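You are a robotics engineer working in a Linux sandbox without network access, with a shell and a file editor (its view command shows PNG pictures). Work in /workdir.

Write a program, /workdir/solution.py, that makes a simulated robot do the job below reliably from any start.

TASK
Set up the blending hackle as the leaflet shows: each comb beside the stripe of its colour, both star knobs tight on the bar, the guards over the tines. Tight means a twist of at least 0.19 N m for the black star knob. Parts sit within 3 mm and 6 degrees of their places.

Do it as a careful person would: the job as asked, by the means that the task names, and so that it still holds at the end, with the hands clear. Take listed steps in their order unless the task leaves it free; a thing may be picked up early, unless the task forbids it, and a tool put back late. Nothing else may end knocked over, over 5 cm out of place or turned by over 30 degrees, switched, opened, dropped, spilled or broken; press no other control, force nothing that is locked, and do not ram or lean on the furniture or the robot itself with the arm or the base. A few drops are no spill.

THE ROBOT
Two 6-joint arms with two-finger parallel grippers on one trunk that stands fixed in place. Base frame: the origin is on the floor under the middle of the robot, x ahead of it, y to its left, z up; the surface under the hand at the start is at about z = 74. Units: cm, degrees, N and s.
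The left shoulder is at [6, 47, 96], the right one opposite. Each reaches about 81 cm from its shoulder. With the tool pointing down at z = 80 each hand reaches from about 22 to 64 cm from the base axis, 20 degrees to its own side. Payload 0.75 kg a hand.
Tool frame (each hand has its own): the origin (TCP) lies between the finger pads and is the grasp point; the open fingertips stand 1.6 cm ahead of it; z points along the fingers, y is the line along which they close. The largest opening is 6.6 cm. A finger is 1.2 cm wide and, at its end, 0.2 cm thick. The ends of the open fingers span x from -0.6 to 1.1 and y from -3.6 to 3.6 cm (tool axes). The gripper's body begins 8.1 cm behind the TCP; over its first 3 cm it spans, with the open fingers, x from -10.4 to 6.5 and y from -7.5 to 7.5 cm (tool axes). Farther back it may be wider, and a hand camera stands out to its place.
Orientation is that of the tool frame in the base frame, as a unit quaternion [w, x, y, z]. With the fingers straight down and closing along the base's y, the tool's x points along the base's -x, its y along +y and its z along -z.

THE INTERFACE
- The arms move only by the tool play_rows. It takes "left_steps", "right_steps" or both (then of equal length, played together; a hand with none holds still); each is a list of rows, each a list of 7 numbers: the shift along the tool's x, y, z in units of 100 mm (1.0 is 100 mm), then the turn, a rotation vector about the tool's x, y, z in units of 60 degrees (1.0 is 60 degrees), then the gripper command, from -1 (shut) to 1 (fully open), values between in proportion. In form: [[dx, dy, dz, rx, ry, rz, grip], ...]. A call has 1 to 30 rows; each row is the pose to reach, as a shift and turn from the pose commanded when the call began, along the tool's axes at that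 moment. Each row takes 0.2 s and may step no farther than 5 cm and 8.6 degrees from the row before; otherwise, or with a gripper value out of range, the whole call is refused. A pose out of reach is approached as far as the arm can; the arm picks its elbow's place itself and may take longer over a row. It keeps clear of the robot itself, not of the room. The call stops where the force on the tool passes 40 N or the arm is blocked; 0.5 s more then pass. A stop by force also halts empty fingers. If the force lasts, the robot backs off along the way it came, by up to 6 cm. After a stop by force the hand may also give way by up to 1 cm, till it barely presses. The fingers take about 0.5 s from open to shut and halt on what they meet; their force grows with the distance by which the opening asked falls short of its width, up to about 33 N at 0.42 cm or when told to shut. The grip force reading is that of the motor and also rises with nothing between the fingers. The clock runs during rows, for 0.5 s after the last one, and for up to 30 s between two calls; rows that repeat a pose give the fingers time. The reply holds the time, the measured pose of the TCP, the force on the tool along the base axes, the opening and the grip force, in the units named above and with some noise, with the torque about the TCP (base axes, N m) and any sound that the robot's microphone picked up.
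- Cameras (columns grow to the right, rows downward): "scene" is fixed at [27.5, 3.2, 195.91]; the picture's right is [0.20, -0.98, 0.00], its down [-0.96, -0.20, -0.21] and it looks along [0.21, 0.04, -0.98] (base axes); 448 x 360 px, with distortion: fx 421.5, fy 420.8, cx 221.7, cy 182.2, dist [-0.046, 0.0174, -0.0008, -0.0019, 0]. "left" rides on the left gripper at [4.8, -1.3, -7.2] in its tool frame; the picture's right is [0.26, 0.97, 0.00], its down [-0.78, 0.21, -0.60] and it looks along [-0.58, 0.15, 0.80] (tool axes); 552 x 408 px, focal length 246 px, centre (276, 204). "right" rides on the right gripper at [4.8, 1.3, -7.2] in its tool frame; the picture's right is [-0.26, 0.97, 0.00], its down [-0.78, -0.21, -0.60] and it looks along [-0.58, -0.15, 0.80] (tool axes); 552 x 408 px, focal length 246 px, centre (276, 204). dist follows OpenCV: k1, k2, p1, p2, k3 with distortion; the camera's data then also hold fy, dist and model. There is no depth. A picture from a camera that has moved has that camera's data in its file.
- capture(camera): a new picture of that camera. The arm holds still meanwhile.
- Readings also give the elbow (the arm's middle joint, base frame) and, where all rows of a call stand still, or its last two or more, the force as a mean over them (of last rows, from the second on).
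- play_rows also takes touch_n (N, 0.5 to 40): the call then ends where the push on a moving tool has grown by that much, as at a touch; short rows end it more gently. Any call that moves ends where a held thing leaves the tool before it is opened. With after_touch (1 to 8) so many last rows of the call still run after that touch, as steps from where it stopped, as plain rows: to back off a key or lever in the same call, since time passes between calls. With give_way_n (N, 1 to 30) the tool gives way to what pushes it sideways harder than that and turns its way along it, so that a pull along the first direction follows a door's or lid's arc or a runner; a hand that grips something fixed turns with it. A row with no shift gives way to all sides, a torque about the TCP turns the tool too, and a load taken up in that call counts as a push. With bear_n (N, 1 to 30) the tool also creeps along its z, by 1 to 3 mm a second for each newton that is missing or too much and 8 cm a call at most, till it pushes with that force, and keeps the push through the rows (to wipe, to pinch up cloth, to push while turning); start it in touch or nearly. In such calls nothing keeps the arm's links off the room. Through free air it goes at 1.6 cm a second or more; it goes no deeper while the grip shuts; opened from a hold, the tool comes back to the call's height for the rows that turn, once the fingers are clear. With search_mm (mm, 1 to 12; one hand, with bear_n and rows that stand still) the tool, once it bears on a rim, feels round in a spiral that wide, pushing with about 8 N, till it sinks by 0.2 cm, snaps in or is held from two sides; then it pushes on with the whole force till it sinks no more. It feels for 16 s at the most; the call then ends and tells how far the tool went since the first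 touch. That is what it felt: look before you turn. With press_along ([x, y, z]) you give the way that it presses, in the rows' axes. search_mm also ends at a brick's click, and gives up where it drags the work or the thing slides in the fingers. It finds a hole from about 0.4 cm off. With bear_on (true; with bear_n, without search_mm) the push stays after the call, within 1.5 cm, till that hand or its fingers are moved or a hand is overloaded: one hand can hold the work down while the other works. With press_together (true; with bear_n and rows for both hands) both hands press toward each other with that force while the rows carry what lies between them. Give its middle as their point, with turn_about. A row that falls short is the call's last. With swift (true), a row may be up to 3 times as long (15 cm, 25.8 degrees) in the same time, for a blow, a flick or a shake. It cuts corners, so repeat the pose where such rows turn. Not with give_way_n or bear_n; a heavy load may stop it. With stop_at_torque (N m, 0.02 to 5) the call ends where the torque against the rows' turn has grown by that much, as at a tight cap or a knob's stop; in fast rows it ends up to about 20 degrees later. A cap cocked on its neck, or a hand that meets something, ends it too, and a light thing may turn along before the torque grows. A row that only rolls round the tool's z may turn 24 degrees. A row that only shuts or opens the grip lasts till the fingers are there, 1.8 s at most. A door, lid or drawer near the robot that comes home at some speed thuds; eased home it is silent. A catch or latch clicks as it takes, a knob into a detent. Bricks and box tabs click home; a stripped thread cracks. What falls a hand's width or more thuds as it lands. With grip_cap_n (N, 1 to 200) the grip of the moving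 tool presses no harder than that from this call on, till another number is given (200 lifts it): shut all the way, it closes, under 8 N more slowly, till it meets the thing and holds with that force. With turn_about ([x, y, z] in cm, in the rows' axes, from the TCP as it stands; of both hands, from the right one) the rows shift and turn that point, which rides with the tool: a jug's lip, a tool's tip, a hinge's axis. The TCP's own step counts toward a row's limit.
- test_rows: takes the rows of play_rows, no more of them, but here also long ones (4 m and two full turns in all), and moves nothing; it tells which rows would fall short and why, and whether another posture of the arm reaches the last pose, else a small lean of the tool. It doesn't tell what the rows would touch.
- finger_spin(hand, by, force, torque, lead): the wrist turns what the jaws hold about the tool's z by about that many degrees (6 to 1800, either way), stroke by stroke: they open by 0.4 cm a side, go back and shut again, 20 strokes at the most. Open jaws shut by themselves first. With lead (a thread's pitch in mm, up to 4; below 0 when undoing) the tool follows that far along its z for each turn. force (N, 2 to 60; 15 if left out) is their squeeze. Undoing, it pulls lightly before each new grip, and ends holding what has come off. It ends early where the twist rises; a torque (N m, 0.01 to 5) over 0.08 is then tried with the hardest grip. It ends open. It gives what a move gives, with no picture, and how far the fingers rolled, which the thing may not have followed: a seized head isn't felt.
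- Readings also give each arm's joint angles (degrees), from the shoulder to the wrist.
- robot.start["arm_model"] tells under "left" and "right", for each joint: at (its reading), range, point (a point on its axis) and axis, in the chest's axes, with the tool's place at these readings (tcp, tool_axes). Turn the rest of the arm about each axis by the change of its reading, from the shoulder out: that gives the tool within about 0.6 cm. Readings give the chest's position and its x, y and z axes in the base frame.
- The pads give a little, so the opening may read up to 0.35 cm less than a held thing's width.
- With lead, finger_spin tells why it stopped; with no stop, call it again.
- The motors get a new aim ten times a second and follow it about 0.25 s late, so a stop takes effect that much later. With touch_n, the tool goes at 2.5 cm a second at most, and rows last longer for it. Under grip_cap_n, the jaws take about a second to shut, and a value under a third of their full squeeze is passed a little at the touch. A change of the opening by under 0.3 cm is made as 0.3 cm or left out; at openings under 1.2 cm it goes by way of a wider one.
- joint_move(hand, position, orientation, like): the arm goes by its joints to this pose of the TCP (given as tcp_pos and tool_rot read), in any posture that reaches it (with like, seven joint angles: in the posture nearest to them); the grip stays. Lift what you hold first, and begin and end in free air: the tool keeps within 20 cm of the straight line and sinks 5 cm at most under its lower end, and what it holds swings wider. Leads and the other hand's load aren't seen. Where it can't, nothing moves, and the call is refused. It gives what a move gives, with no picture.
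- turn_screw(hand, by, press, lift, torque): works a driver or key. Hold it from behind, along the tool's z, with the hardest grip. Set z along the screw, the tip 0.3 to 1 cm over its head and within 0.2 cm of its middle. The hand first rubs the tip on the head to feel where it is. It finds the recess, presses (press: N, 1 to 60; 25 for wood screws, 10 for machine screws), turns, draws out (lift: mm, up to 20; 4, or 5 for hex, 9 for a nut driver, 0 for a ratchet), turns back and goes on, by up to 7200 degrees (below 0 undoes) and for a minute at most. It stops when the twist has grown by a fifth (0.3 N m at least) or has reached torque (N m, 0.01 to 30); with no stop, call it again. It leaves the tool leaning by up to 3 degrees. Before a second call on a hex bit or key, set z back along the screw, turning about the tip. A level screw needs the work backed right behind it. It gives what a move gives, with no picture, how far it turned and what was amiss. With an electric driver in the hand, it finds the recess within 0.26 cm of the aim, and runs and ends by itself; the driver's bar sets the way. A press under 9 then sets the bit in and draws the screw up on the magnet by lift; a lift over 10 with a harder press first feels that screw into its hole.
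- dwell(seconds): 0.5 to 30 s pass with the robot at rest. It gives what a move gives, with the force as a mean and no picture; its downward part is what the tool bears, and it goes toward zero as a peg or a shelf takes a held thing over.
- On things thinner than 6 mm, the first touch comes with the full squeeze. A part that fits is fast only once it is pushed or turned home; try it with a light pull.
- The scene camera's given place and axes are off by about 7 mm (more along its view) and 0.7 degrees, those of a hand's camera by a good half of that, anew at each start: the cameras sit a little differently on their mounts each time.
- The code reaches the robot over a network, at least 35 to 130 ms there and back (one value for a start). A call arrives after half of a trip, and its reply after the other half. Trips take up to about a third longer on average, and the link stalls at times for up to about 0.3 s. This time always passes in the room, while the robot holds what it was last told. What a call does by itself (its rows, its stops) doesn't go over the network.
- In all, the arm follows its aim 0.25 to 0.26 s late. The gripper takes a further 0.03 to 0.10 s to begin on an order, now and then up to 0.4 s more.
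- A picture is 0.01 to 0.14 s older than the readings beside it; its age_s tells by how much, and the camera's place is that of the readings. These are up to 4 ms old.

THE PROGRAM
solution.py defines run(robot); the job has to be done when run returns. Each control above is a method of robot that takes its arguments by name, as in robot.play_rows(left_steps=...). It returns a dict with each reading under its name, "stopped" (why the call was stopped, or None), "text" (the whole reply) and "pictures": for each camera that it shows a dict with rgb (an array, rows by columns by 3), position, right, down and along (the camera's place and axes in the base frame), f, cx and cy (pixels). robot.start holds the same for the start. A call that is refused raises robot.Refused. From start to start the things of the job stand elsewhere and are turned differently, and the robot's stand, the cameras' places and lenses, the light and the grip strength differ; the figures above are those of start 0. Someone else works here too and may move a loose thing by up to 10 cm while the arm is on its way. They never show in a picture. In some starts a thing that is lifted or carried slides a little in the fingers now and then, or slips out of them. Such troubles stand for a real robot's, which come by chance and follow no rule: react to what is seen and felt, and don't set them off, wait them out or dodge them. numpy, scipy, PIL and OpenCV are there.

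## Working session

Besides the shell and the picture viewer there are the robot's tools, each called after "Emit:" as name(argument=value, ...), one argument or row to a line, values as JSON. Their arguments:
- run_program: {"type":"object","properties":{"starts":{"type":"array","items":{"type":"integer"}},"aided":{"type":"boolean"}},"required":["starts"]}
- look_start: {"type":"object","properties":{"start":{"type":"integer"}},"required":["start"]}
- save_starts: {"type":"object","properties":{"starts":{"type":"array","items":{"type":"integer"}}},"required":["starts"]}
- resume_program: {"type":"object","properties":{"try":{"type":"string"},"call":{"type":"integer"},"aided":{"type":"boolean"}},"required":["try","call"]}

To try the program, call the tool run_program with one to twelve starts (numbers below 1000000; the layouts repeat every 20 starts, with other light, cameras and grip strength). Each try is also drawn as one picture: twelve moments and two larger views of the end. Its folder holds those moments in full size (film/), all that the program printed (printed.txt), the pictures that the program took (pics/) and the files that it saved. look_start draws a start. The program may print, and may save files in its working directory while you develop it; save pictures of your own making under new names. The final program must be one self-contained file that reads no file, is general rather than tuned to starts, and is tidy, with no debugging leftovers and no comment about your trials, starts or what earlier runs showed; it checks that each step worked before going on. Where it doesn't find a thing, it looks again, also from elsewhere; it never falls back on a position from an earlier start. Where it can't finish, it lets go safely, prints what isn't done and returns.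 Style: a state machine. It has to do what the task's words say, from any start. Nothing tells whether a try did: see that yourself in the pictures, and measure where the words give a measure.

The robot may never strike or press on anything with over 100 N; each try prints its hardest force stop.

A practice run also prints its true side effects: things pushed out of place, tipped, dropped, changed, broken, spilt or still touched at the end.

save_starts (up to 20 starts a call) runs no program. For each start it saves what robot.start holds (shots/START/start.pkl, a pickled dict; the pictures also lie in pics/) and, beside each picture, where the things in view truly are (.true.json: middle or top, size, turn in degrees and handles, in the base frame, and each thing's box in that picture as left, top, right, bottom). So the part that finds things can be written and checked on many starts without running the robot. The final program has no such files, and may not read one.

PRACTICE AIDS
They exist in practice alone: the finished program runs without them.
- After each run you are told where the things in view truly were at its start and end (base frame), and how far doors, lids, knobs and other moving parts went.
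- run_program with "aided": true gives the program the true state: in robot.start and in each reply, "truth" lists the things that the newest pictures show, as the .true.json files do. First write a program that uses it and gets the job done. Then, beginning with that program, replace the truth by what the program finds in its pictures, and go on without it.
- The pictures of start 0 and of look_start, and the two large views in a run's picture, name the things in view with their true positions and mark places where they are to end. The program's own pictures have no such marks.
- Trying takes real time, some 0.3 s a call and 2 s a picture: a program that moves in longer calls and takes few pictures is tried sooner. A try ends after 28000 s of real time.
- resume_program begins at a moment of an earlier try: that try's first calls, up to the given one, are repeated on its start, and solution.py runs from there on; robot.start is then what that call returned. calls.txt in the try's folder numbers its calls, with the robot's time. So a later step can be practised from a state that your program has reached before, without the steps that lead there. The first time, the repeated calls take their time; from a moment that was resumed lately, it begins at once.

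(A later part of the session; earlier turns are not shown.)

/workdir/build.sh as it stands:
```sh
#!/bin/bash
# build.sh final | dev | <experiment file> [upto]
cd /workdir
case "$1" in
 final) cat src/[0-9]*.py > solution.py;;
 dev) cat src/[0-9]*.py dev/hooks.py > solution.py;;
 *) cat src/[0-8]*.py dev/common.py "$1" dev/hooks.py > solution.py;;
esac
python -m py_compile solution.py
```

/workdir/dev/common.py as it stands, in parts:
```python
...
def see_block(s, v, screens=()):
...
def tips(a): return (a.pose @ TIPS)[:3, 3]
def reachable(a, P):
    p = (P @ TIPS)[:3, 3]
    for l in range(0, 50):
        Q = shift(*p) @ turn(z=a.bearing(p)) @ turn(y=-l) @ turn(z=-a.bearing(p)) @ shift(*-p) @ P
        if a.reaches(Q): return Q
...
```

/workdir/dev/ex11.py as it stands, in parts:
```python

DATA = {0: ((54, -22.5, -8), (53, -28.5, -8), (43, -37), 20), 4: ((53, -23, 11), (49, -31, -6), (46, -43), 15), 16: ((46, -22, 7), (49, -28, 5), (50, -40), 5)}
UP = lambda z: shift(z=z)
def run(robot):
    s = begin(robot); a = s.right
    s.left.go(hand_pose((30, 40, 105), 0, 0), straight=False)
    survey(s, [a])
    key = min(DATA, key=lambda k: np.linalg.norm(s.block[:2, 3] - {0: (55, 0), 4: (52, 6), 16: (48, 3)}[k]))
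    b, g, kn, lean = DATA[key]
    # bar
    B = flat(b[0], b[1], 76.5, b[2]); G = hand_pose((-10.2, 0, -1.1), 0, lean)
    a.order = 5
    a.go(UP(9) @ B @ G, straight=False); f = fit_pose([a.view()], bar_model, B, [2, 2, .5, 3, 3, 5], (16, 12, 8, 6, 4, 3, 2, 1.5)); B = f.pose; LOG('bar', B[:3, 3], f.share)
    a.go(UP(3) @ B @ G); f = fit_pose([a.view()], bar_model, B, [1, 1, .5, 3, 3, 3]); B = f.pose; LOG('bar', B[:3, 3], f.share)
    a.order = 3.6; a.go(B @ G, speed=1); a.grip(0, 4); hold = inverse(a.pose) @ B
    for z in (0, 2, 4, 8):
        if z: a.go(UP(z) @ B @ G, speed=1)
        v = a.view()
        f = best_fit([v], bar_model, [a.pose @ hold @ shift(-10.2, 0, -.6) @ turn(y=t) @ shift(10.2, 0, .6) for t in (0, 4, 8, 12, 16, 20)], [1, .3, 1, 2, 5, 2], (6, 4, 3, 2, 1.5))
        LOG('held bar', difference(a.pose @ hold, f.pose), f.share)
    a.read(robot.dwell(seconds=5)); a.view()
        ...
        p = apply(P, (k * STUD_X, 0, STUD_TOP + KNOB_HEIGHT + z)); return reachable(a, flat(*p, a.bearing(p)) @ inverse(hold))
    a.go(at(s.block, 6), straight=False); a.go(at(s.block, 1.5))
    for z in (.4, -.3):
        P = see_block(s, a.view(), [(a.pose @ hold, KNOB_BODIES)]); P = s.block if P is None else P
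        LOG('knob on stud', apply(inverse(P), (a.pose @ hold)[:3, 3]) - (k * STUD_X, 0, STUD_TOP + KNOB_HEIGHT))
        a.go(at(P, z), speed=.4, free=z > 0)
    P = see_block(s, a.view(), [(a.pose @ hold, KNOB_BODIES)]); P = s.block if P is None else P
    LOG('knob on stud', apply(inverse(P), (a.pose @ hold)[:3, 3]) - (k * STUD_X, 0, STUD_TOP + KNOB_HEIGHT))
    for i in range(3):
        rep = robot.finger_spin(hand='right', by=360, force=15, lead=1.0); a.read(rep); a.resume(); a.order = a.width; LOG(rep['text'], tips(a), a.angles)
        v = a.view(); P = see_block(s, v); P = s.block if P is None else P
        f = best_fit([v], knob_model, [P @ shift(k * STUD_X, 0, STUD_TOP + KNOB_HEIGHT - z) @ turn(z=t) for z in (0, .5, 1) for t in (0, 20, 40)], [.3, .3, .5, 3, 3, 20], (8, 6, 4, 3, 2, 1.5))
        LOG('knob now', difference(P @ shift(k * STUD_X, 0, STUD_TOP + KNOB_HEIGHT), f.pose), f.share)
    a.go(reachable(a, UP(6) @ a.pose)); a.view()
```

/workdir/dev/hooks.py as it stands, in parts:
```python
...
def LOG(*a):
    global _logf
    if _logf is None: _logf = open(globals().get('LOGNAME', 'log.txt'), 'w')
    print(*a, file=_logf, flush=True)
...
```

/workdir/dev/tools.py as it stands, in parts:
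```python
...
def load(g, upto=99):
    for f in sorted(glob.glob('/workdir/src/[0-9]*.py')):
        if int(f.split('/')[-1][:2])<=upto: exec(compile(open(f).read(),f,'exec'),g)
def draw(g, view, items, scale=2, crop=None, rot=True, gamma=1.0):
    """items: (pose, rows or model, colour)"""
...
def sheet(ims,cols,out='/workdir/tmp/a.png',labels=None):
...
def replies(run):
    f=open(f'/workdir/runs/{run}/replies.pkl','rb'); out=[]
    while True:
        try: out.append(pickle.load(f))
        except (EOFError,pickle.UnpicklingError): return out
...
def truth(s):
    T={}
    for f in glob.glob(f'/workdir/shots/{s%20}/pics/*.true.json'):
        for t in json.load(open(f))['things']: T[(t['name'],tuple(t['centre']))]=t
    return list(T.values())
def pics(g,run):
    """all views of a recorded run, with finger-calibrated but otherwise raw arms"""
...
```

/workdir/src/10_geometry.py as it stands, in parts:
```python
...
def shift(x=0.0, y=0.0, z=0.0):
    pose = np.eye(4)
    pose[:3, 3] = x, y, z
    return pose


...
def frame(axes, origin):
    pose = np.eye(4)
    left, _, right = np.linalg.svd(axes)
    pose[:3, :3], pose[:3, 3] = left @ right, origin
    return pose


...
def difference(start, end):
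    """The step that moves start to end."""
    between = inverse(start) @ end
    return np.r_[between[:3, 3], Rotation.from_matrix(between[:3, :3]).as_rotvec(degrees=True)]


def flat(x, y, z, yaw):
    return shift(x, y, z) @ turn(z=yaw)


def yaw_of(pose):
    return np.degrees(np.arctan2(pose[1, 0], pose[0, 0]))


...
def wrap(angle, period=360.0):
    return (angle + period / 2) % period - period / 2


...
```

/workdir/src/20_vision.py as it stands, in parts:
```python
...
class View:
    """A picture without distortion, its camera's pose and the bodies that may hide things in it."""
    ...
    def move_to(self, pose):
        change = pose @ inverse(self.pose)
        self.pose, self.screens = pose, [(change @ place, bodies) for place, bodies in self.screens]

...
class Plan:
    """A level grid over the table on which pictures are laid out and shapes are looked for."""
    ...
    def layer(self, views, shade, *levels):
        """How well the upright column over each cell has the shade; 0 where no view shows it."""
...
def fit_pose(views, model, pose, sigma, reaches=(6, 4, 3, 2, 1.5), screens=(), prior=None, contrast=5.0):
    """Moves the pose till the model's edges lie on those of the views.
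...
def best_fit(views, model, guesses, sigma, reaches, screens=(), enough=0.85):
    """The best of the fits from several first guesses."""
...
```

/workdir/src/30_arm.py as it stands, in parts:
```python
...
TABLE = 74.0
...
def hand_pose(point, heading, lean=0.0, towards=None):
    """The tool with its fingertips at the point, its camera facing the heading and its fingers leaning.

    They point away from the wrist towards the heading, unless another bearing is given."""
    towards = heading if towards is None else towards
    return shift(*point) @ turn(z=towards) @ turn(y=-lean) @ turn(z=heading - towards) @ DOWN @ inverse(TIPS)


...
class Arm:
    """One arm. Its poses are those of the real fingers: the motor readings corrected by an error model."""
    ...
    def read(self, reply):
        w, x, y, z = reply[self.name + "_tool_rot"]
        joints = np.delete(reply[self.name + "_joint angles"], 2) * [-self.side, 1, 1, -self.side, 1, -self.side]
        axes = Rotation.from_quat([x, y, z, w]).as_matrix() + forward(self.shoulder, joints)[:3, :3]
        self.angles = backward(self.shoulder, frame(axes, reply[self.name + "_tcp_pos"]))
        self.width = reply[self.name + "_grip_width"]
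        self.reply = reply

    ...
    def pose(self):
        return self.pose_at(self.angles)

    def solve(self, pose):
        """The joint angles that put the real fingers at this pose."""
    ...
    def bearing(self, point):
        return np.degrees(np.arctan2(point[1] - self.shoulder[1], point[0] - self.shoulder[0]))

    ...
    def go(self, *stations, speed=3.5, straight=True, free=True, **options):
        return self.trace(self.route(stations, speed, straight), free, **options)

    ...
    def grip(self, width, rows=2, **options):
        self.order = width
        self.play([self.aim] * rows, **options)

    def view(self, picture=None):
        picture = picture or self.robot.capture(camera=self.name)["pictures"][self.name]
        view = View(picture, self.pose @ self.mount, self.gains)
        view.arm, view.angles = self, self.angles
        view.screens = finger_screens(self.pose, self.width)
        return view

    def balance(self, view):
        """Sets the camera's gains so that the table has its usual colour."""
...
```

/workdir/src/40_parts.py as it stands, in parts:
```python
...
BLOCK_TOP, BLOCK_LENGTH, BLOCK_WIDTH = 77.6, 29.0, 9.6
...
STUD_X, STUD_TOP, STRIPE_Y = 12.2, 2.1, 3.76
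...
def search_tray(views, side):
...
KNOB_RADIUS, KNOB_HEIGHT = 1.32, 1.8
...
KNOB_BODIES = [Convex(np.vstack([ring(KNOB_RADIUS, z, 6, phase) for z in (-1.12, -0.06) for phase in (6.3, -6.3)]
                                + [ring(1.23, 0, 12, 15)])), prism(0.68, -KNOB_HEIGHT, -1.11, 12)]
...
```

```bash
cd /workdir && for s in 4 16; do grep -E 'held|knob|spin|stopp|grip r|view l|finger' runs/017_start$s/log.txt | cut -c1-330; echo; done; sed -n '/knob on stud/,$p' runs/017_start16/log.txt | cut -c1-260 | head -50
```

```text
  #13 grip r (0, 4) {} -> 2.27 20.6
held bar [-0.21  0.01  0.22 -0.41  0.26  0.3 ] 0.7777777777777778
held bar [-0.07 -0.07 -0.48 -0.05  3.92  0.06] 0.7346938775510204
held bar [ 0.08 -0.13 -1.44  0.22  9.06 -0.15] 0.6871794871794872
held bar [-1.01 -0.14 -2.65 -1.8  18.89 -0.75] 0.8676470588235294
  #24 grip r (3.6, 3) {} -> 3.58 0.1
  #31 grip r (0, 4) {} -> 1.51 21.3
  #36 view l V13
  #38 view l V14
  #42 grip r (3, 3) {} -> 3.02 0.0
knob [ 44.75 -42.46  76.45] 0.9166666666666666
knob [ 44.69 -42.5   76.4 ] 0.7894736842105263
  #49 grip r (0, 4) {} -> 2.55 20.8
held [ 0.03  0.07 -0.09  0.08 -0.88  0.57] 0.8285714285714286
knob on stud [-0.03 -0.23  1.99]
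knob on stud [-0.09 -0.42  0.37]
knob on stud [ 0.02 -0.07  0.22]
#59 finger_spin {'hand': 'right', 'by': 360, 'force': 15, 'lead': 1.0} clock: 110.0
fingers rolled: 150.0
stopped: the grip shut on nothing [40.02  9.46 81.09] [ 58.99  63.88  30.46  -0.63  67.48 175.3 ]
knob now [0. 0. 0. 0. 0. 0.] 0.0
#61 finger_spin {'hand': 'right', 'by': 360, 'force': 15, 'lead': 1.0} clock: 112.2
fingers rolled: 0.0
stopped: the jaws are shut, and hold nothing [39.99  9.46 81.07] [ 58.99  63.88  30.46  -0.63  67.48 175.3 ]
knob now [0. 0. 0. 0. 0. 0.] 0.0
#63 finger_spin {'hand': 'right', 'by': 360, 'force': 15, 'lead': 1.0} clock: 114.6
fingers rolled: 0.0
stopped: the jaws are shut, and hold nothing [39.98  9.46 81.09] [ 58.99  63.87  30.45  -0.63  67.49 175.3 ]
knob now [0. 0. 0. 0. 0. 0.] 0.0

  #13 grip r (0, 4) {} -> 2.24 28.4
held bar [-0.   -0.15  0.08  0.4  -0.04  0.12] 0.7411167512690355
held bar [ 0.24 -0.25 -0.74  0.75  4.71 -0.52] 0.7766497461928934
held bar [-0.1  -0.25 -1.31  0.74  7.96 -0.57] 0.78
held bar [-0.21 -0.22 -1.35  0.2   9.55 -0.84] 0.8379629629629629
  #24 grip r (3.6, 3) {} -> 3.55 0.1
  #31 grip r (0, 4) {} -> 1.51 28.0
  #36 view l V13
  #38 view l V14
  #42 grip r (3, 3) {} -> 3.01 0.1
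knob [ 49.29 -40.22  76.35] 0.8472222222222222
knob [ 49.27 -40.31  76.28] 0.7358490566037735
  #49 grip r (0, 4) {} -> 2.53 28.3
held [ 0.01  0.07 -0.04  0.79 -0.54  1.59] 0.875
knob on stud [-0.12  0.58  2.03]
knob on stud [-0.19  0.11  0.28]
knob on stud [-0.09 -0.   -0.16]
#59 finger_spin {'hand': 'right', 'by': 360, 'force': 15, 'lead': 1.0} clock: 135.5
stopped: the force on the tool changed by as much as was asked; the commanded pose is now the measured one
fingers rolled: 162.0
knob now [ 0.04  0.09 -0.14 -1.23  0.45 -2.13] 0.9836065573770492
#61 finger_spin {'hand': 'right', 'by': 360, 'force': 15, 'lead': 1.0} clock: 197.4
fingers rolled: 6.0
knob now [ 0.08  0.04 -0.19 -0.24  1.12 -5.81] 0.9733333333333334
#63 finger_spin {'hand': 'right', 'by': 360, 'force': 15, 'lead': 1.0} clock: 221.7
fingers rolled: 3.0
stopped: the arm has no room for the strokes [35.13 -0.05 78.57] [ 56.98  50.14  60.68   3.6   67.17 175.35]
knob now [ 0.11 -0.04 -0.26  0.62  1.46 -7.63] 0.5266666666666666

knob on stud [-0.12  0.58  2.03]
  #55 t90 r rows 6 tip [34.81 -0.05 80.88] miss [-0.2   0.04 -0.1 ] dq [ 0.2  -0.1   0.39 -0.01 -0.32 -0.16] w 2.53 F [2.1, 3.2, 2.2] 
  #56 view r V19
block [46.77  3.04 77.59] 15.1 tilt 0.6 share 0.95 n 231 surprise 0.7 resid [ 0.01 -0.03 -0.01  0.63 -0.08 -0.01]
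knob on stud [-0.19  0.11  0.28]
  #57 t91 r rows 3 tip [34.94 -0.22 80.41] miss [-0.08 -0.04  0.1 ] dq [ 0.06 -0.11  0.01 -0.03  0.26 -0.15] w 2.53 F [-4.5, -6.7, 5.4] push [ 1.62  2.48 -2.14]
  #58 view r V20
block [46.79  2.96 77.55] 15.1 tilt 0.6 share 0.96 n 238 surprise 0.6 resid [ 0.01 -0.02 -0.05  0.56 -0.01 -0.01]
knob on stud [-0.09 -0.   -0.16]
#59 finger_spin {'hand': 'right', 'by': 360, 'force': 15, 'lead': 1.0} clock: 135.5
clock: 135.5
left_tcp_pos: [30.25, 40.0, 106.69]
left_tool_rot: [-0.001, -0.003, 1.0, -0.003]
left_contact_force: [0.8, -1.2, -0.1]
left_torque: [-0.04, 0.02, 0.0]
left_grip_width: 6.6
left_grip_force: 0.0
left_joint angles: [15.8, -20.2, 0.0, 109.3, 0.4, 90.9, 16.0]
left_elbow: [1.4, 48.3, 126.2]
right_tcp_pos: [35.07, 0.35, 82.45]
right_tool_rot: [-0.012, 0.686, 0.727, 0.025]
right_contact_force: [-0.4, -1.1, -2.0]
right_torque: [0.14, -0.16, 0.04]
right_grip_width: 6.6
right_grip_force: 0.1
right_joint angles: [58.2, 47.2, 0.0, 61.5, 0.9, 68.2, 144.4]
right_elbow: [19.7, -24.92, 112.0]
chest position: [0.0, 0.01, 96.01]
chest axes: [[1.0, 0.0, 0.0], [0.0, 1.0, 0.0], [0.0, 0.0, 1.0]]
stopped: the force on the tool changed by as much as was asked; the commanded pose is now the measured one
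fingers rolled: 162.0
strokes: 3 [34.81  0.09 80.95] [ 58.16  47.23  61.46   0.87  68.22 144.46]
  #60 view r V21
block [46.88  3.16 77.58] 15.3 tilt 0.1 share 0.91 n 204 surprise 0.8 resid [ 0.03  0.02 -0.02 -0.12 -0.04  0.06]
knob now [ 0.04  0.09 -0.14 -1.23  0.45 -2.13] 0.9836065573770492
#61 finger_spin {'hand': 'right', 'by': 360, 'force': 15, 'lead': 1.0} clock: 197.4
clock: 197.4
left_tcp_pos: [30.24, 40.0, 106.72]
left_tool_rot: [0.0, -0.003, 1.0, -0.003]
left_contact_force: [0.1, 1.2, 0.6]
left_mean force: [0.08, -0.04, 0.09]
left_torque: [0.0, -0.02, -0.03]
left_grip_width: 6.6
left_grip_force: 0.1
left_joint angles: [15.8, -20.3, 0.0, 109.3, 0.4, 90.9, 16.1]
left_elbow: [1.4, 48.3, 126.2]
right_tcp_pos: [35.45, 0.43, 80.4]
right_tool_rot: [-0.019, 0.741, 0.671, 0.018]
right_contact_force: [-5.5, -8.9, 0.9]
right_mean force: [-3.2, -4.34, 1.0]
```

```bash
cd /workdir && python - <<'E'
import sys; sys.path.insert(0,'dev')
from tools import *; load(globals())
ims=[]
arms,V=pics(globals(),f'017_start16'); V=[v for v in V if v.n]
ims+=[draw(globals(),V[i],[],scale=.85,gamma=.8) for i in (13,14,19,20,21,23)]
sheet(ims,3)
for k,kw,r in replies('017_start16')+replies('017_start4'):
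    if k=='finger_spin': print([l for l in r['text'].split('\n') if not l.startswith(('left','right','chest'))])
E
grep -E "^ ?(59|6[0-4])" runs/017_start16/calls.txt | cut -c1-200
```

```text
['clock: 135.5', 'stopped: the force on the tool changed by as much as was asked; the commanded pose is now the measured one', 'fingers rolled: 162.0', 'strokes: 3']
['clock: 197.4', 'fingers rolled: 6.0', 'strokes: 3']
['clock: 221.7', 'fingers rolled: 3.0', 'strokes: 3', 'stopped: the arm has no room for the strokes']
['clock: 110.0', 'fingers rolled: 150.0', 'strokes: 2', 'stopped: the grip shut on nothing']
['clock: 112.2', 'fingers rolled: 0.0', 'strokes: 0', 'stopped: the jaws are shut, and hold nothing']
['clock: 114.6', 'fingers rolled: 0.0', 'strokes: 0', 'stopped: the jaws are shut, and hold nothing']
59 135.5 s finger_spin
60 135.6 s capture
61 197.4 s finger_spin
62 197.5 s capture
63 221.7 s finger_spin
64 221.7 s capture
```

View /workdir/tmp/a.png

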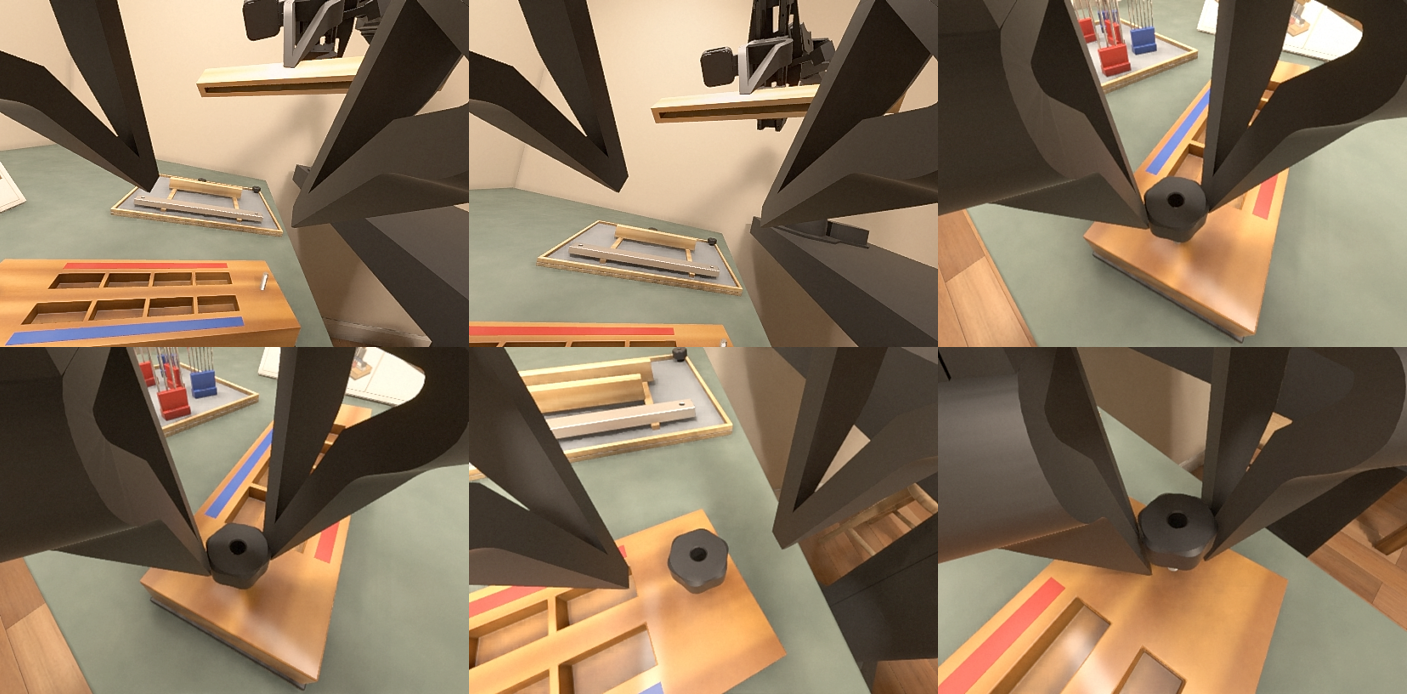

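```bash
cd /workdir
python - <<'E'
s=open('dev/ex11.py').read()
s=s.replace("(46, -43), 15)","(46, -43), 50)").replace("(50, -40), 5)","(50, -40), 50)")
i=s.index("    # guard"); j=s.index("    # knob"); s=s[:i]+s[j:]
s=s.replace("G = hand_pose((-10.2, 0, -1.1), 0, lean)","G = hand_pose((-10.2, 0, -.85), 0, lean)").replace("a.go(UP(9) @ B @ G, straight=False); f = fit_pose([a.view()], bar_model","a.go(UP(9) @ B @ hand_pose((-10.2, 0, -1.1), 0, 15), straight=False); f = fit_pose([a.view()], bar_model")
i=s.index("    for i in range(3):\n        rep = robot.finger_spin")
s=s[:i]+'''    if key == 4: a.go(reachable(a, UP(6) @ a.pose)); return
    c = (a.pose @ hold)[:3, 3].copy(); h = a.bearing(c); c[2] = tips(a)[2] - .1
    def HP(t): return hand_pose(c, h - t, 4, h)
    t0 = 0
    for i in range(40):
        a.go(*[HP(t) for t in np.linspace(t0, 45, 7)[1:]], free=False, speed=3.7); t0 = -45
        tq = np.array(a.reply['right_torque']) @ a.pose[:3, 2]; lag = wrap(a.solve(HP(45)) - a.angles)[5]
        a.grip(3.4, 2); a.go(*[HP(t) for t in np.linspace(45, -45, 7)[1:]], speed=3.7)
        v = a.view(); P = see_block(s, v, [(flat(*c[:2], c[2] + 1, 0), KNOB_BODIES)]); P = s.block if P is None else P
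        top = P @ shift(k * STUD_X, 0, STUD_TOP + KNOB_HEIGHT)
        f = best_fit([v], knob_model, [flat(*top[:2, 3], c[2] + 1, t) for t in (0, 20, 40)], [.1, .1, .3, 1, 1, 20], (8, 6, 4, 3, 2, 1.5), enough=2)
        LOG('stroke', i, 'tq %.2f lag %.2f' % (tq, lag), difference(top, f.pose), '%.2f' % f.share)
        if f.share < .5 or tq > .3: break
        c = f.pose[:3, 3] - [0, 0, 1.0]
        a.go(HP(-45)); a.grip(0, 2)
    a.grip(3.4, 2); a.go(reachable(a, UP(6) @ a.pose)); a.view()
'''
open('dev/ex12.py','w').write(s)
E
./build.sh dev/ex12.py
```

```text
(no output)
```

Emit:
run_program(
  starts=[4,16],
)

```text
start 4: the program ran to its end; ended at 18 s after 9 calls; force stops 0; side effects: none; picture: runs/018_start4/film.png
truly, at the start (base frame, cm): hackle block middle [51.9, 5.6, 76.8], turned -14.0 degrees; fine blue comb middle [55.2, 42.9, 79.2], turned -180.0 degrees; fine blue comb middle [50.8, 35.3, 79.2], turned -119.0 degrees; fine blue comb middle [32.5, 29.4, 79.2], turned 96.0 degrees; fine blue comb middle [60.4, 24.7, 79.2], turned -18.0 degrees; coarse red comb middle [59.1, 29.9, 79.2], turned -44.0 degrees; coarse red comb middle [40.7, 40.0, 79.2], turned -163.0 degrees; coarse red comb middle [41.6, 24.5, 79.2], turned 84.0 degrees; coarse red comb middle [35.0, 35.3, 79.2], turned 89.0 degrees; clamp bar middle [52.6, -23.1, 75.9], turned 11.0 degrees; tine guard middle [49.2, -31.1, 76.6], turned -6.0 degrees; tine guard middle [43.5, -35.9, 76.5], turned 178.0 degrees; black star knob middle [34.4, -47.6, 75.3], turned -178.0 degrees; black star knob middle [45.5, -42.7, 75.5], turned -156.0 degrees; hackle comb tray middle [46.7, 32.0, 74.6], turned -93.0 degrees; hackle bar tray middle [48.9, -33.6,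 74.6], turned -96.0 degrees
truly, at the end (base frame, cm): hackle block middle [51.9, 5.6, 76.8], turned -14.0 degrees; fine blue comb middle [55.2, 42.9, 79.2], turned -180.0 degrees; fine blue comb middle [50.8, 35.3, 79.2], turned -119.0 degrees; fine blue comb middle [32.5, 29.4, 79.2], turned 96.0 degrees; fine blue comb middle [60.4, 24.7, 79.2], turned -18.0 degrees; coarse red comb middle [59.1, 29.9, 79.2], turned -44.0 degrees; coarse red comb middle [40.7, 40.0, 79.2], turned -163.0 degrees; coarse red comb middle [41.6, 24.5, 79.2], turned 84.0 degrees; coarse red comb middle [35.0, 35.3, 79.2], turned 89.0 degrees; clamp bar middle [52.6, -23.1, 75.9], turned 11.0 degrees; tine guard middle [49.2, -31.1, 76.6], turned -6.0 degrees; tine guard middle [43.5, -35.9, 76.5], turned 178.0 degrees; black star knob middle [34.4, -47.6, 75.3], turned -178.0 degrees; black star knob middle [45.5, -42.7, 75.5], turned -156.0 degrees; hackle bar tray middle [48.9, -33.6, 74.6], turned -96.0 degrees; hackle comb tray middle [46.7, 32.0, 74.6], turned -93.0 degrees
EXC Trouble("the right hand can't reach there")

start 16: the program ran to its end; ended at 527 s after 283 calls; force stops 0; side effects: none; picture: runs/018_start16/film.png
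truly, at the start (base frame, cm): hackle block middle [47.6, 3.4, 76.8], turned 15.0 degrees; fine blue comb middle [60.6, 39.8, 79.2], turned 145.0 degrees; fine blue comb middle [45.3, 35.5, 79.2], turned 175.0 degrees; fine blue comb middle [42.0, 26.2, 79.2], turned 111.0 degrees; fine blue comb middle [57.9, 27.1, 79.2], turned 159.0 degrees; coarse red comb middle [56.6, 33.3, 79.2], turned -99.0 degrees; coarse red comb middle [54.1, 38.5, 79.2], turned -1.0 degrees; coarse red comb middle [49.9, 24.5, 79.2], turned 166.0 degrees; coarse red comb middle [33.9, 34.9, 79.2], turned 129.0 degrees; clamp bar middle [46.4, -21.6, 75.9], turned 7.0 degrees; tine guard middle [48.8, -27.6, 76.6], turned 5.0 degrees; tine guard middle [47.7, -33.0, 76.6], turned 7.0 degrees; black star knob middle [33.1, -43.0, 75.5], turned -5.0 degrees; black star knob middle [50.2, -40.4, 75.5], turned 45.0 degrees; hackle bar tray middle [47.4, -30.0, 74.6], turned -83.0 degrees; hackle comb tray middle [47.7, 34.4, 74.6], turned -97.0 degrees
truly, at the end (base frame, cm): hackle block middle [46.9, 2.6, 76.8], turned 18.0 degrees; fine blue comb middle [60.6, 39.8, 79.2], turned 145.0 degrees; fine blue comb middle [45.3, 35.5, 79.2], turned 175.0 degrees; fine blue comb middle [42.0, 26.2, 79.2], turned 111.0 degrees; fine blue comb middle [57.9, 27.1, 79.2], turned 159.0 degrees; coarse red comb middle [56.6, 33.3, 79.2], turned -99.0 degrees; coarse red comb middle [54.1, 38.5, 79.2], turned -1.0 degrees; coarse red comb middle [49.9, 24.5, 79.2], turned 166.0 degrees; coarse red comb middle [33.9, 34.9, 79.2], turned 129.0 degrees; clamp bar middle [45.3, -20.0, 75.9], turned 21.0 degrees; tine guard middle [48.8, -27.6, 76.6], turned 5.0 degrees; tine guard middle [47.7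, -33.0, 76.6], turned 7.0 degrees; black star knob middle [33.1, -43.0, 75.5], turned -5.0 degrees; black star knob middle [35.2, -1.2, 79.7], turned 118.0 degrees; hackle bar tray middle [47.4, -30.0, 74.6], turned -83.0 degrees; hackle comb tray middle [47.7, 34.4, 74.6], turned -97.0 degrees
```

```bash
cd /workdir && grep -E 'held|knob|^bar|stopp|SOUND' runs/018_start16/log.txt | cut -c1-200; grep stroke runs/018_start16/log.txt | awk 'NR<14 || NR%3==0'; grep -E '^block' runs/018_start16/log.txt | awk 'NR%4==1' | cut -c1-40; grep -B3 -A12 -m1 'stroke 4' runs/018_start16/log.txt | cut -c1-200; grep -A6 -m1 'grip r' runs/018_start16/log.txt | cut -c1-200
```

```text
bar [ 46.31 -21.59  75.95] 0.9319727891156463
bar [ 45.3  -21.95  76.54] 0.4627659574468085
held bar [ 0.1  -0.03  0.04  0.27 -0.44  0.03] 0.3464052287581699
held bar [-0.86 -0.23 -3.24 -0.33 19.44 -0.85] 0.5054945054945055
held bar [-0.36 -0.29 -3.66 -0.31 20.48 -1.14] 0.5989304812834224
held bar [ 0.15 -0.03 -2.62 -0.44 14.88 -0.08] 0.7526881720430108
knob [ 49.26 -40.27  76.39] 0.8378378378378378
knob [ 49.27 -40.35  76.28] 0.7870370370370371
held [ 0.02  0.   -0.03  0.97  0.22  1.47] 0.8482142857142857
knob on stud [-0.18  0.65  2.03]
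knob on stud [-0.07  0.1   0.35]
knob on stud [-0.05  0.08  0.07]
stroke 0 tq -0.09 lag 0.33 [-0.04 -0.08 -0.16  0.1   0.19  0.28] 0.99
stroke 1 tq -0.03 lag 0.84 [ -0.04  -0.08  -0.2    0.    -0.1  -29.64] 0.98
stroke 2 tq -0.06 lag 0.31 [-0.04 -0.08 -0.23  0.35  0.06  0.96] 0.98
stroke 3 tq -0.05 lag 0.44 [ -0.04  -0.07  -0.27   0.    -0.08 -28.16] 0.96
stroke 4 tq -0.05 lag 0.44 [-0.04 -0.07 -0.29  0.21  0.22  3.71] 0.99
stroke 5 tq -0.02 lag 0.59 [ -0.04  -0.07  -0.32  -0.08  -0.07 -24.07] 0.94
stroke 6 tq -0.06 lag 0.19 [-0.04 -0.07 -0.34  0.12 -0.08  9.18] 0.99
stroke 7 tq -0.05 lag 0.44 [ -0.04  -0.07  -0.37   0.03  -0.09 -18.76] 0.98
stroke 8 tq -0.08 lag 0.09 [-0.04 -0.07 -0.38 -0.05 -0.18 11.97] 0.99
stroke 9 tq -0.10 lag 0.92 [ -0.04  -0.08  -0.41   0.17  -0.07 -17.33] 0.93
stroke 10 tq -0.02 lag 0.33 [-0.04 -0.09 -0.42  0.06 -0.19 12.47] 0.99
stroke 11 tq -0.03 lag 0.44 [ -0.04  -0.07  -0.48   0.28  -0.32 -18.11] 0.94
stroke 12 tq -0.11 lag 1.14 [-0.04 -0.08 -0.47 -0.06 -0.11 13.24] 0.98
stroke 14 tq -0.04 lag 0.27 [-0.04 -0.08 -0.53 -0.16 -0.24 12.64] 0.94
stroke 17 tq -0.12 lag 0.72 [ -0.04  -0.08  -0.62   0.39   0.19 -17.34] 0.92
stroke 20 tq -0.09 lag 0.93 [-0.04 -0.08 -0.68  0.1  -0.02 12.39] 0.98
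stroke 23 tq -0.05 lag 0.88 [ -0.04  -0.07  -0.77   0.15   0.1  -16.86] 0.88
stroke 26 tq -0.18 lag 1.43 [ -0.04  -0.07  -0.78  -0.14  -0.11 -19.67] 0.93
stroke 29 tq -0.16 lag 1.09 [ -0.04  -0.08  -0.79   0.17  -0.3  -20.11] 0.88
stroke 32 tq -0.19 lag 1.43 [ -0.04  -0.08  -0.78   0.02  -0.1  -19.69] 0.96
stroke 35 tq -0.38 lag 2.70 [-0.04 -0.08 -0.78  0.05 -0.05 39.86] 0.89
stroke 38 tq -0.35 lag 2.51 [ -0.04  -0.08  -0.77  -0.02  -0.07 -19.66] 0.92
block not seen 0.47346938775510206
block [46.78  3.02 77.58] 15.1 tilt 0.5 
block [46.83  3.05 77.61] 15.6 tilt 0.1 
block [46.8   3.01 77.62] 15.9 tilt 0.1 
block [46.73  2.89 77.64] 16.4 tilt 0.1 
block [46.73  2.89 77.61] 16.5 tilt 0.1 
block [46.65  2.86 77.63] 16.6 tilt 0.1 
block [46.58  2.81 77.61] 16.6 tilt 0.0 
block [46.46  2.65 77.66] 16.9 tilt 0.1 
block [46.33  2.54 77.65] 16.9 tilt 0.1 
block [46.15  2.36 77.68] 17.1 tilt 0.1 
block [46.    2.21 77.76] 17.6 tilt 0.2 
  #67 t114 r rows 15 tip [35.11 -0.34 80.22] miss [ 0.04 -0.01 -0.02] dq [-0.02  0.14 -0.23 -0.07  0.2   0.24] w 3.43 F [1.2, 3.1, -4.6] 
  #68 view r V20
block [46.85  3.07 77.62] 15.7 tilt 0.1 share 0.98 n 356 surprise 0.2 resid [ 0.   -0.01  0.02  0.11 -0.06  0.12]
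stroke 4 tq -0.05 lag 0.44 [-0.04 -0.07 -0.29  0.21  0.22  3.71] 0.99
  #69 t115 r rows 2 tip [35.17 -0.21 80.21] miss [ 0.08  0.1  -0.01] dq [-0.    0.05 -0.06 -0.04 -0.3  -0.02] w 3.43 F [7.7, 14.1, -3.8] 
  #70 grip r (0, 2) {} -> 2.53 27.9
  #71 t121 r rows 15 tip [35.01 -0.25 80.23] miss [-0.07  0.07  0.02] dq [ 0.17  0.16 -0.35 -0.18  0.34 -0.59] w 2.52 F [9.4, 13.6, 0.4] push [ 1.56  2.31 -2.89]
  #72 grip r (3.4, 2) {} -> 3.42 0.0
  #73 t126 r rows 15 tip [34.99 -0.41 80.16] miss [-0.09 -0.09 -0.05] dq [ 0.01 -0.05  0.19  0.06  0.08 -0.26] w 3.42 F [0.3, 1.6, -5.1] 
  #74 view r V21
block [46.83  3.03 77.58] 15.7 tilt 0.1 share 0.97 n 354 surprise 0.4 resid [-0.02 -0.03 -0.02  0.11 -0.01  0.14]
stroke 5 tq -0.02 lag 0.59 [ -0.04  -0.07  -0.32  -0.08  -0.07 -24.07] 0.94
  #75 t127 r rows 2 tip [35.04 -0.28 80.24] miss [-0.03  0.08  0.08] dq [ 0.07 -0.11  0.05  0.02 -0.14 -0.34] w 3.42 F [8.1, 12.4, -2.9] 
  #76 grip r (0, 2) {} -> 2.52 28.0
  #77 t132 r rows 15 tip [34.98 -0.29 80.23] miss [-0.09  0.07  0.07] dq [ 0.2  -0.18  0.23 -0.22 -0.25 -0.19] w 2.5 F [8.7, 12.9, -0.2] push [-0.96 -1.83  2.21]
  #78 grip r (3.4, 2) {} -> 3.4 0.1
  #13 grip r (0, 4) {} -> 2.24 28.4
  #14 view r V5
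held bar [ 0.1  -0.03  0.04  0.27 -0.44  0.03] 0.3464052287581699
  #15 t26 r rows 4 tip [ 35.13 -22.77  77.96] miss [ 0.02 -0.03 -0.19] dq [ 0.04  0.45 -0.22  0.21  0.14 -0.18] w 2.24 F [3.3, 5.1, -8.6] 
  #16 view r V6
held bar [-0.86 -0.23 -3.24 -0.33 19.44 -0.85] 0.5054945054945055
  #17 t27 r rows 5 tip [ 35.09 -22.75  80.11] miss [-0.02 -0.01 -0.04] dq [ 0.02  0.06 -0.05  0.22 -0.01 -0.2 ] w 2.24 F [4.1, 5.4, -8.9] 
```

```bash
cd /workdir && grep stroke runs/018_start16/log.txt | tail -19; python - <<'E'
import sys; sys.path.insert(0,'dev')
from tools import *; load(globals())
R=replies('018_start16')
for i,(k,kw,r) in enumerate(R):
    if i>190 and i<230 and 'right_torque' in r: print(i,len(kw['right_steps']),r['right_torque'],r['right_contact_force'],r['right_grip_width'],r['right_grip_force'],r['right_joint angles'][-1], r.get('right_mean force'))
E
```

```text
stroke 21 tq -0.11 lag 1.07 [ -0.05  -0.08  -0.71   0.21  -0.24 -17.11] 0.90
stroke 22 tq -0.07 lag 0.25 [-0.04 -0.09 -0.73 -0.04 -0.36 12.28] 0.97
stroke 23 tq -0.05 lag 0.88 [ -0.04  -0.07  -0.77   0.15   0.1  -16.86] 0.88
stroke 24 tq -0.21 lag 1.35 [-0.04 -0.07 -0.8  -0.07 -0.28 39.91] 0.90
stroke 25 tq -0.13 lag 1.04 [ -0.04  -0.08  -0.79   0.26  -0.17 -20.36] 0.89
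stroke 26 tq -0.18 lag 1.43 [ -0.04  -0.07  -0.78  -0.14  -0.11 -19.67] 0.93
stroke 27 tq -0.37 lag 2.73 [ -0.04  -0.08  -0.77  -0.02  -0.18 -20.04] 0.94
stroke 28 tq -0.19 lag 1.55 [-0.04 -0.07 -0.8  -0.21 -0.28 39.62] 0.88
stroke 29 tq -0.16 lag 1.09 [ -0.04  -0.08  -0.79   0.17  -0.3  -20.11] 0.88
stroke 30 tq -0.37 lag 2.77 [ -0.04  -0.08  -0.78   0.09  -0.21 -20.03] 0.93
stroke 31 tq -0.16 lag 1.64 [ -0.04  -0.08  -0.79   0.08  -0.33 -20.28] 0.91
stroke 32 tq -0.19 lag 1.43 [ -0.04  -0.08  -0.78   0.02  -0.1  -19.69] 0.96
stroke 33 tq -0.18 lag 1.62 [ -0.04  -0.07  -0.79  -0.1   -0.1  -20.  ] 0.87
stroke 34 tq -0.21 lag 1.66 [ -0.03  -0.08  -0.79   0.15  -0.23 -20.04] 0.94
stroke 35 tq -0.38 lag 2.70 [-0.04 -0.08 -0.78  0.05 -0.05 39.86] 0.89
stroke 36 tq -0.22 lag 1.65 [ -0.03  -0.07  -0.8   -0.17  -0.11 -20.24] 0.97
stroke 37 tq -0.36 lag 2.52 [ -0.03  -0.08  -0.78   0.13  -0.19 -20.12] 0.90
stroke 38 tq -0.35 lag 2.51 [ -0.04  -0.08  -0.77  -0.02  -0.07 -19.66] 0.92
stroke 39 tq -0.23 lag 1.75 [ -0.03  -0.07  -0.79  -0.14  -0.14 -19.85] 0.92
191 17 [0.15, -0.27, 0.12] [2.1, 1.7, -9.2] 2.5 28.2 45.4 None
192 2 [0.11, -0.19, 0.0] [2.0, 4.4, -4.4] 3.4 0.0 46.5 [2.05, 3.69, -5.07]
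193 18 [0.18, -0.08, -0.04] [3.4, 5.6, -4.4] 3.4 0.1 -42.6 None
195 1 [0.23, -0.15, 0.0] [1.8, 3.8, -4.7] 3.4 0.0 -42.6 None
196 2 [-0.22, 0.42, -0.09] [9.2, 11.8, 0.2] 2.48 27.9 -42.6 [7.04, 10.25, -1.2]
197 17 [-0.19, -0.03, 0.17] [5.0, 9.6, -0.3] 2.5 28.1 45.0 None
198 2 [-0.14, -0.01, 0.03] [5.4, 8.4, -3.1] 3.4 0.1 46.2 [5.5, 8.82, -3.68]
199 18 [-0.18, 0.18, -0.04] [8.4, 13.1, -3.5] 3.4 0.0 -42.5 None
201 1 [-0.07, 0.12, -0.02] [7.2, 11.4, -3.5] 3.4 0.0 -42.7 None
202 2 [-0.24, 0.12, 0.05] [4.9, 9.1, -1.5] 2.48 27.8 -42.9 [6.07, 9.61, -1.06]
203 16 [-0.01, -0.21, 0.36] [8.5, 10.1, -0.4] 2.45 27.5 43.6 None
204 2 [0.17, -0.16, 0.03] [6.8, 8.7, -4.1] 3.45 0.0 46.0 [6.1, 9.39, -4.74]
205 15 [0.24, -0.1, -0.02] [3.0, 6.2, -5.0] 3.45 0.2 -42.9 None
207 2 [-0.1, 0.09, -0.06] [7.9, 13.9, -3.5] 3.45 0.0 -43.0 None
208 2 [0.25, 0.08, -0.01] [5.2, 6.3, -3.0] 2.48 28.2 -43.0 [8.71, 13.05, -1.27]
209 17 [0.0, -0.16, 0.18] [4.6, 8.2, -1.4] 2.5 28.2 44.8 None
210 2 [-0.12, -0.02, 0.07] [7.2, 10.8, -2.9] 3.4 0.1 45.9 [6.61, 10.35, -4.74]
211 18 [0.12, -0.1, 0.0] [1.5, 2.9, -4.4] 3.4 0.1 -43.1 None
213 2 [0.16, -0.07, 0.01] [-4.9, -8.5, 0.1] 3.4 0.1 -43.1 None
214 2 [0.19, 0.07, -0.04] [-4.9, -9.0, 0.3] 2.48 27.4 -43.0 [-5.26, -9.62, 0.28]
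215 17 [-0.36, 0.05, 0.15] [9.8, 14.5, -3.4] 2.5 27.6 45.2 None
216 2 [-0.24, 0.09, 0.04] [8.8, 13.2, -3.7] 3.38 0.1 46.5 [8.81, 13.38, -3.49]
217 18 [0.19, -0.08, -0.01] [-0.5, 0.0, -4.3] 3.38 0.1 -42.3 None
219 2 [-0.15, 0.15, -0.05] [-5.2, -8.3, 2.2] 3.38 0.0 -42.5 None
220 2 [0.24, -0.07, -0.06] [-7.6, -12.6, 2.0] 2.48 28.1 -42.6 [-6.66, -11.13, 1.97]
221 16 [0.05, -0.27, 0.35] [8.9, 10.8, -7.5] 2.45 27.4 43.5 None
222 2 [0.15, -0.14, 0.0] [6.4, 9.6, -3.0] 3.45 0.1 45.9 [6.78, 9.03, -4.77]
223 17 [-0.17, 0.19, -0.07] [9.3, 13.3, -3.5] 3.45 0.1 -42.8 None
225 2 [0.24, -0.11, -0.03] [4.4, 6.9, -4.3] 3.45 0.1 -43.0 None
226 2 [-0.02, 0.16, -0.1] [7.4, 11.6, -1.6] 2.48 27.8 -43.1 [6.19, 9.87, -0.97]
227 17 [-0.4, 0.06, 0.15] [9.0, 13.5, -0.5] 2.5 27.8 44.5 None
228 2 [-0.25, 0.07, 0.03] [9.3, 12.6, -3.7] 3.4 0.0 45.7 [8.34, 13.54, -3.56]
229 18 [0.14, -0.14, -0.03] [2.1, 5.3, -4.4] 3.4 0.0 -43.0 None
```

```bash
cd /workdir
cat > tmp/lay.py <<'E'
import sys; sys.path.insert(0,'dev')
from tools import *; load(globals())
def search_edge(views):
    plan = Plan((12, -45), (45, 45), 0.25)
    table = plan.layer(views, "table", TABLE).mean(1)
    rise = np.convolve(table, np.r_[np.ones(8), -np.ones(8)], "same")
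    return plan.grid[8 + rise[8:-8].argmax(), 0, 0] - plan.cell / 2
out={}
for s in range(20):
    st=pickle.load(open(f'shots/{s}/start.pkl','rb')); p=st['pictures']['scene']
    v=View(p,frame(np.array([p['right'],p['down'],p['along']]).T,p['position']))
    class A: gains=np.ones(3)
    Arm.balance(A,v)
    T=truth(s); b=[t for t in T if 'block' in t['name']][0]
    B=flat(*b['centre'][:2],BLOCK_TOP,b['yaw']); f=fit_pose([v],block_model,B,[3,3,1,1,1,3],(8,6,4,3,2))
    v.move_to(shift(*(B[:3,3]-f.pose[:3,3]))@v.pose)
    tr=[]
    for k in (1,-1):
        sc,g=search_tray([v],k); f=fit_pose([v],tray_model,g,[2,2,.1,.1,.1,5],(4,3,2)); tr.append([*f.pose[:2,3],yaw_of(f.pose)])
        t=[t for t in T if ('comb tray' if k>0 else 'bar tray') in t['name']]
        if t: tr[-1]=[*t[0]['centre'][:2],wrap(t[0]['yaw']+90,180)]
    e=search_edge([v]); out[s]=dict(edge=e,trays=tr,block=[*b['centre'][:2],b['yaw']],things=T)
    print(s,'edge %.1f'%e,np.round(tr,0).tolist(),np.round(out[s]['block']))
pickle.dump(out,open('tmp/layouts.pkl','wb'))
E
python tmp/lay.py
```

```text
0 edge 32.4 [[54.0, 36.0, -4.0], [53.0, -31.0, -8.0]] [55. -0. -6.]
1 edge 22.1 [[43.0, 34.0, 4.0], [43.0, -33.0, -7.0]] [  45.    1. -137.]
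2 edge 32.4 [[53.0, 27.0, 4.0], [55.0, -35.0, -13.0]] [  54.    3. -165.]
3 edge 27.4 [[48.0, 34.0, -10.0], [51.0, -33.0, 2.0]] [ 52.   1. -85.]
4 edge 27.4 [[47.0, 32.0, -3.0], [49.0, -34.0, -6.0]] [ 52.   6. -14.]
5 edge 26.6 [[48.0, 31.0, -9.0], [49.0, -40.0, -2.0]] [  54.   -3. -175.]
6 edge 22.4 [[43.0, 34.0, -10.0], [45.0, -34.0, -9.0]] [  47.   -3. -148.]
7 edge 27.4 [[48.0, 35.0, -5.0], [48.0, -35.0, -1.0]] [ 51.   7. 168.]
8 edge 32.4 [[53.0, 26.0, -6.0], [57.0, -37.0, -2.0]] [54. -6.  3.]
9 edge 22.9 [[44.0, 35.0, 3.0], [46.0, -35.0, -2.0]] [42.  4. -8.]
10 edge 32.1 [[51.0, 32.0, -2.0], [54.0, -33.0, -4.0]] [57. -5. 20.]
11 edge 24.9 [[39.0, 35.0, 7.0], [39.0, -35.0, 1.0]] [ 42.  -5. -29.]
12 edge 22.4 [[44.0, 29.0, 0.0], [45.0, -39.0, -5.0]] [  48.   -4. -148.]
13 edge 27.9 [[49.0, 26.0, 3.0], [48.0, -36.0, 5.0]] [  48.  -14. -178.]
14 edge 22.1 [[43.0, 24.0, 2.0], [46.0, -40.0, 5.0]] [ 45.  -9. -45.]
15 edge 22.4 [[43.0, 30.0, -9.0], [46.0, -38.0, 1.0]] [ 42. -12. -15.]
16 edge 27.1 [[48.0, 34.0, -7.0], [47.0, -30.0, 7.0]] [48.  3. 15.]
17 edge 29.9 [[51.0, 28.0, 2.0], [54.0, -45.0, -11.0]] [ 53. -11.  49.]
18 edge 31.6 [[53.0, 30.0, -1.0], [53.0, -32.0, 0.0]] [ 51.   4. -21.]
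19 edge 27.4 [[48.0, 33.0, -3.0], [51.0, -34.0, 4.0]] [  47.   -6. -155.]
```

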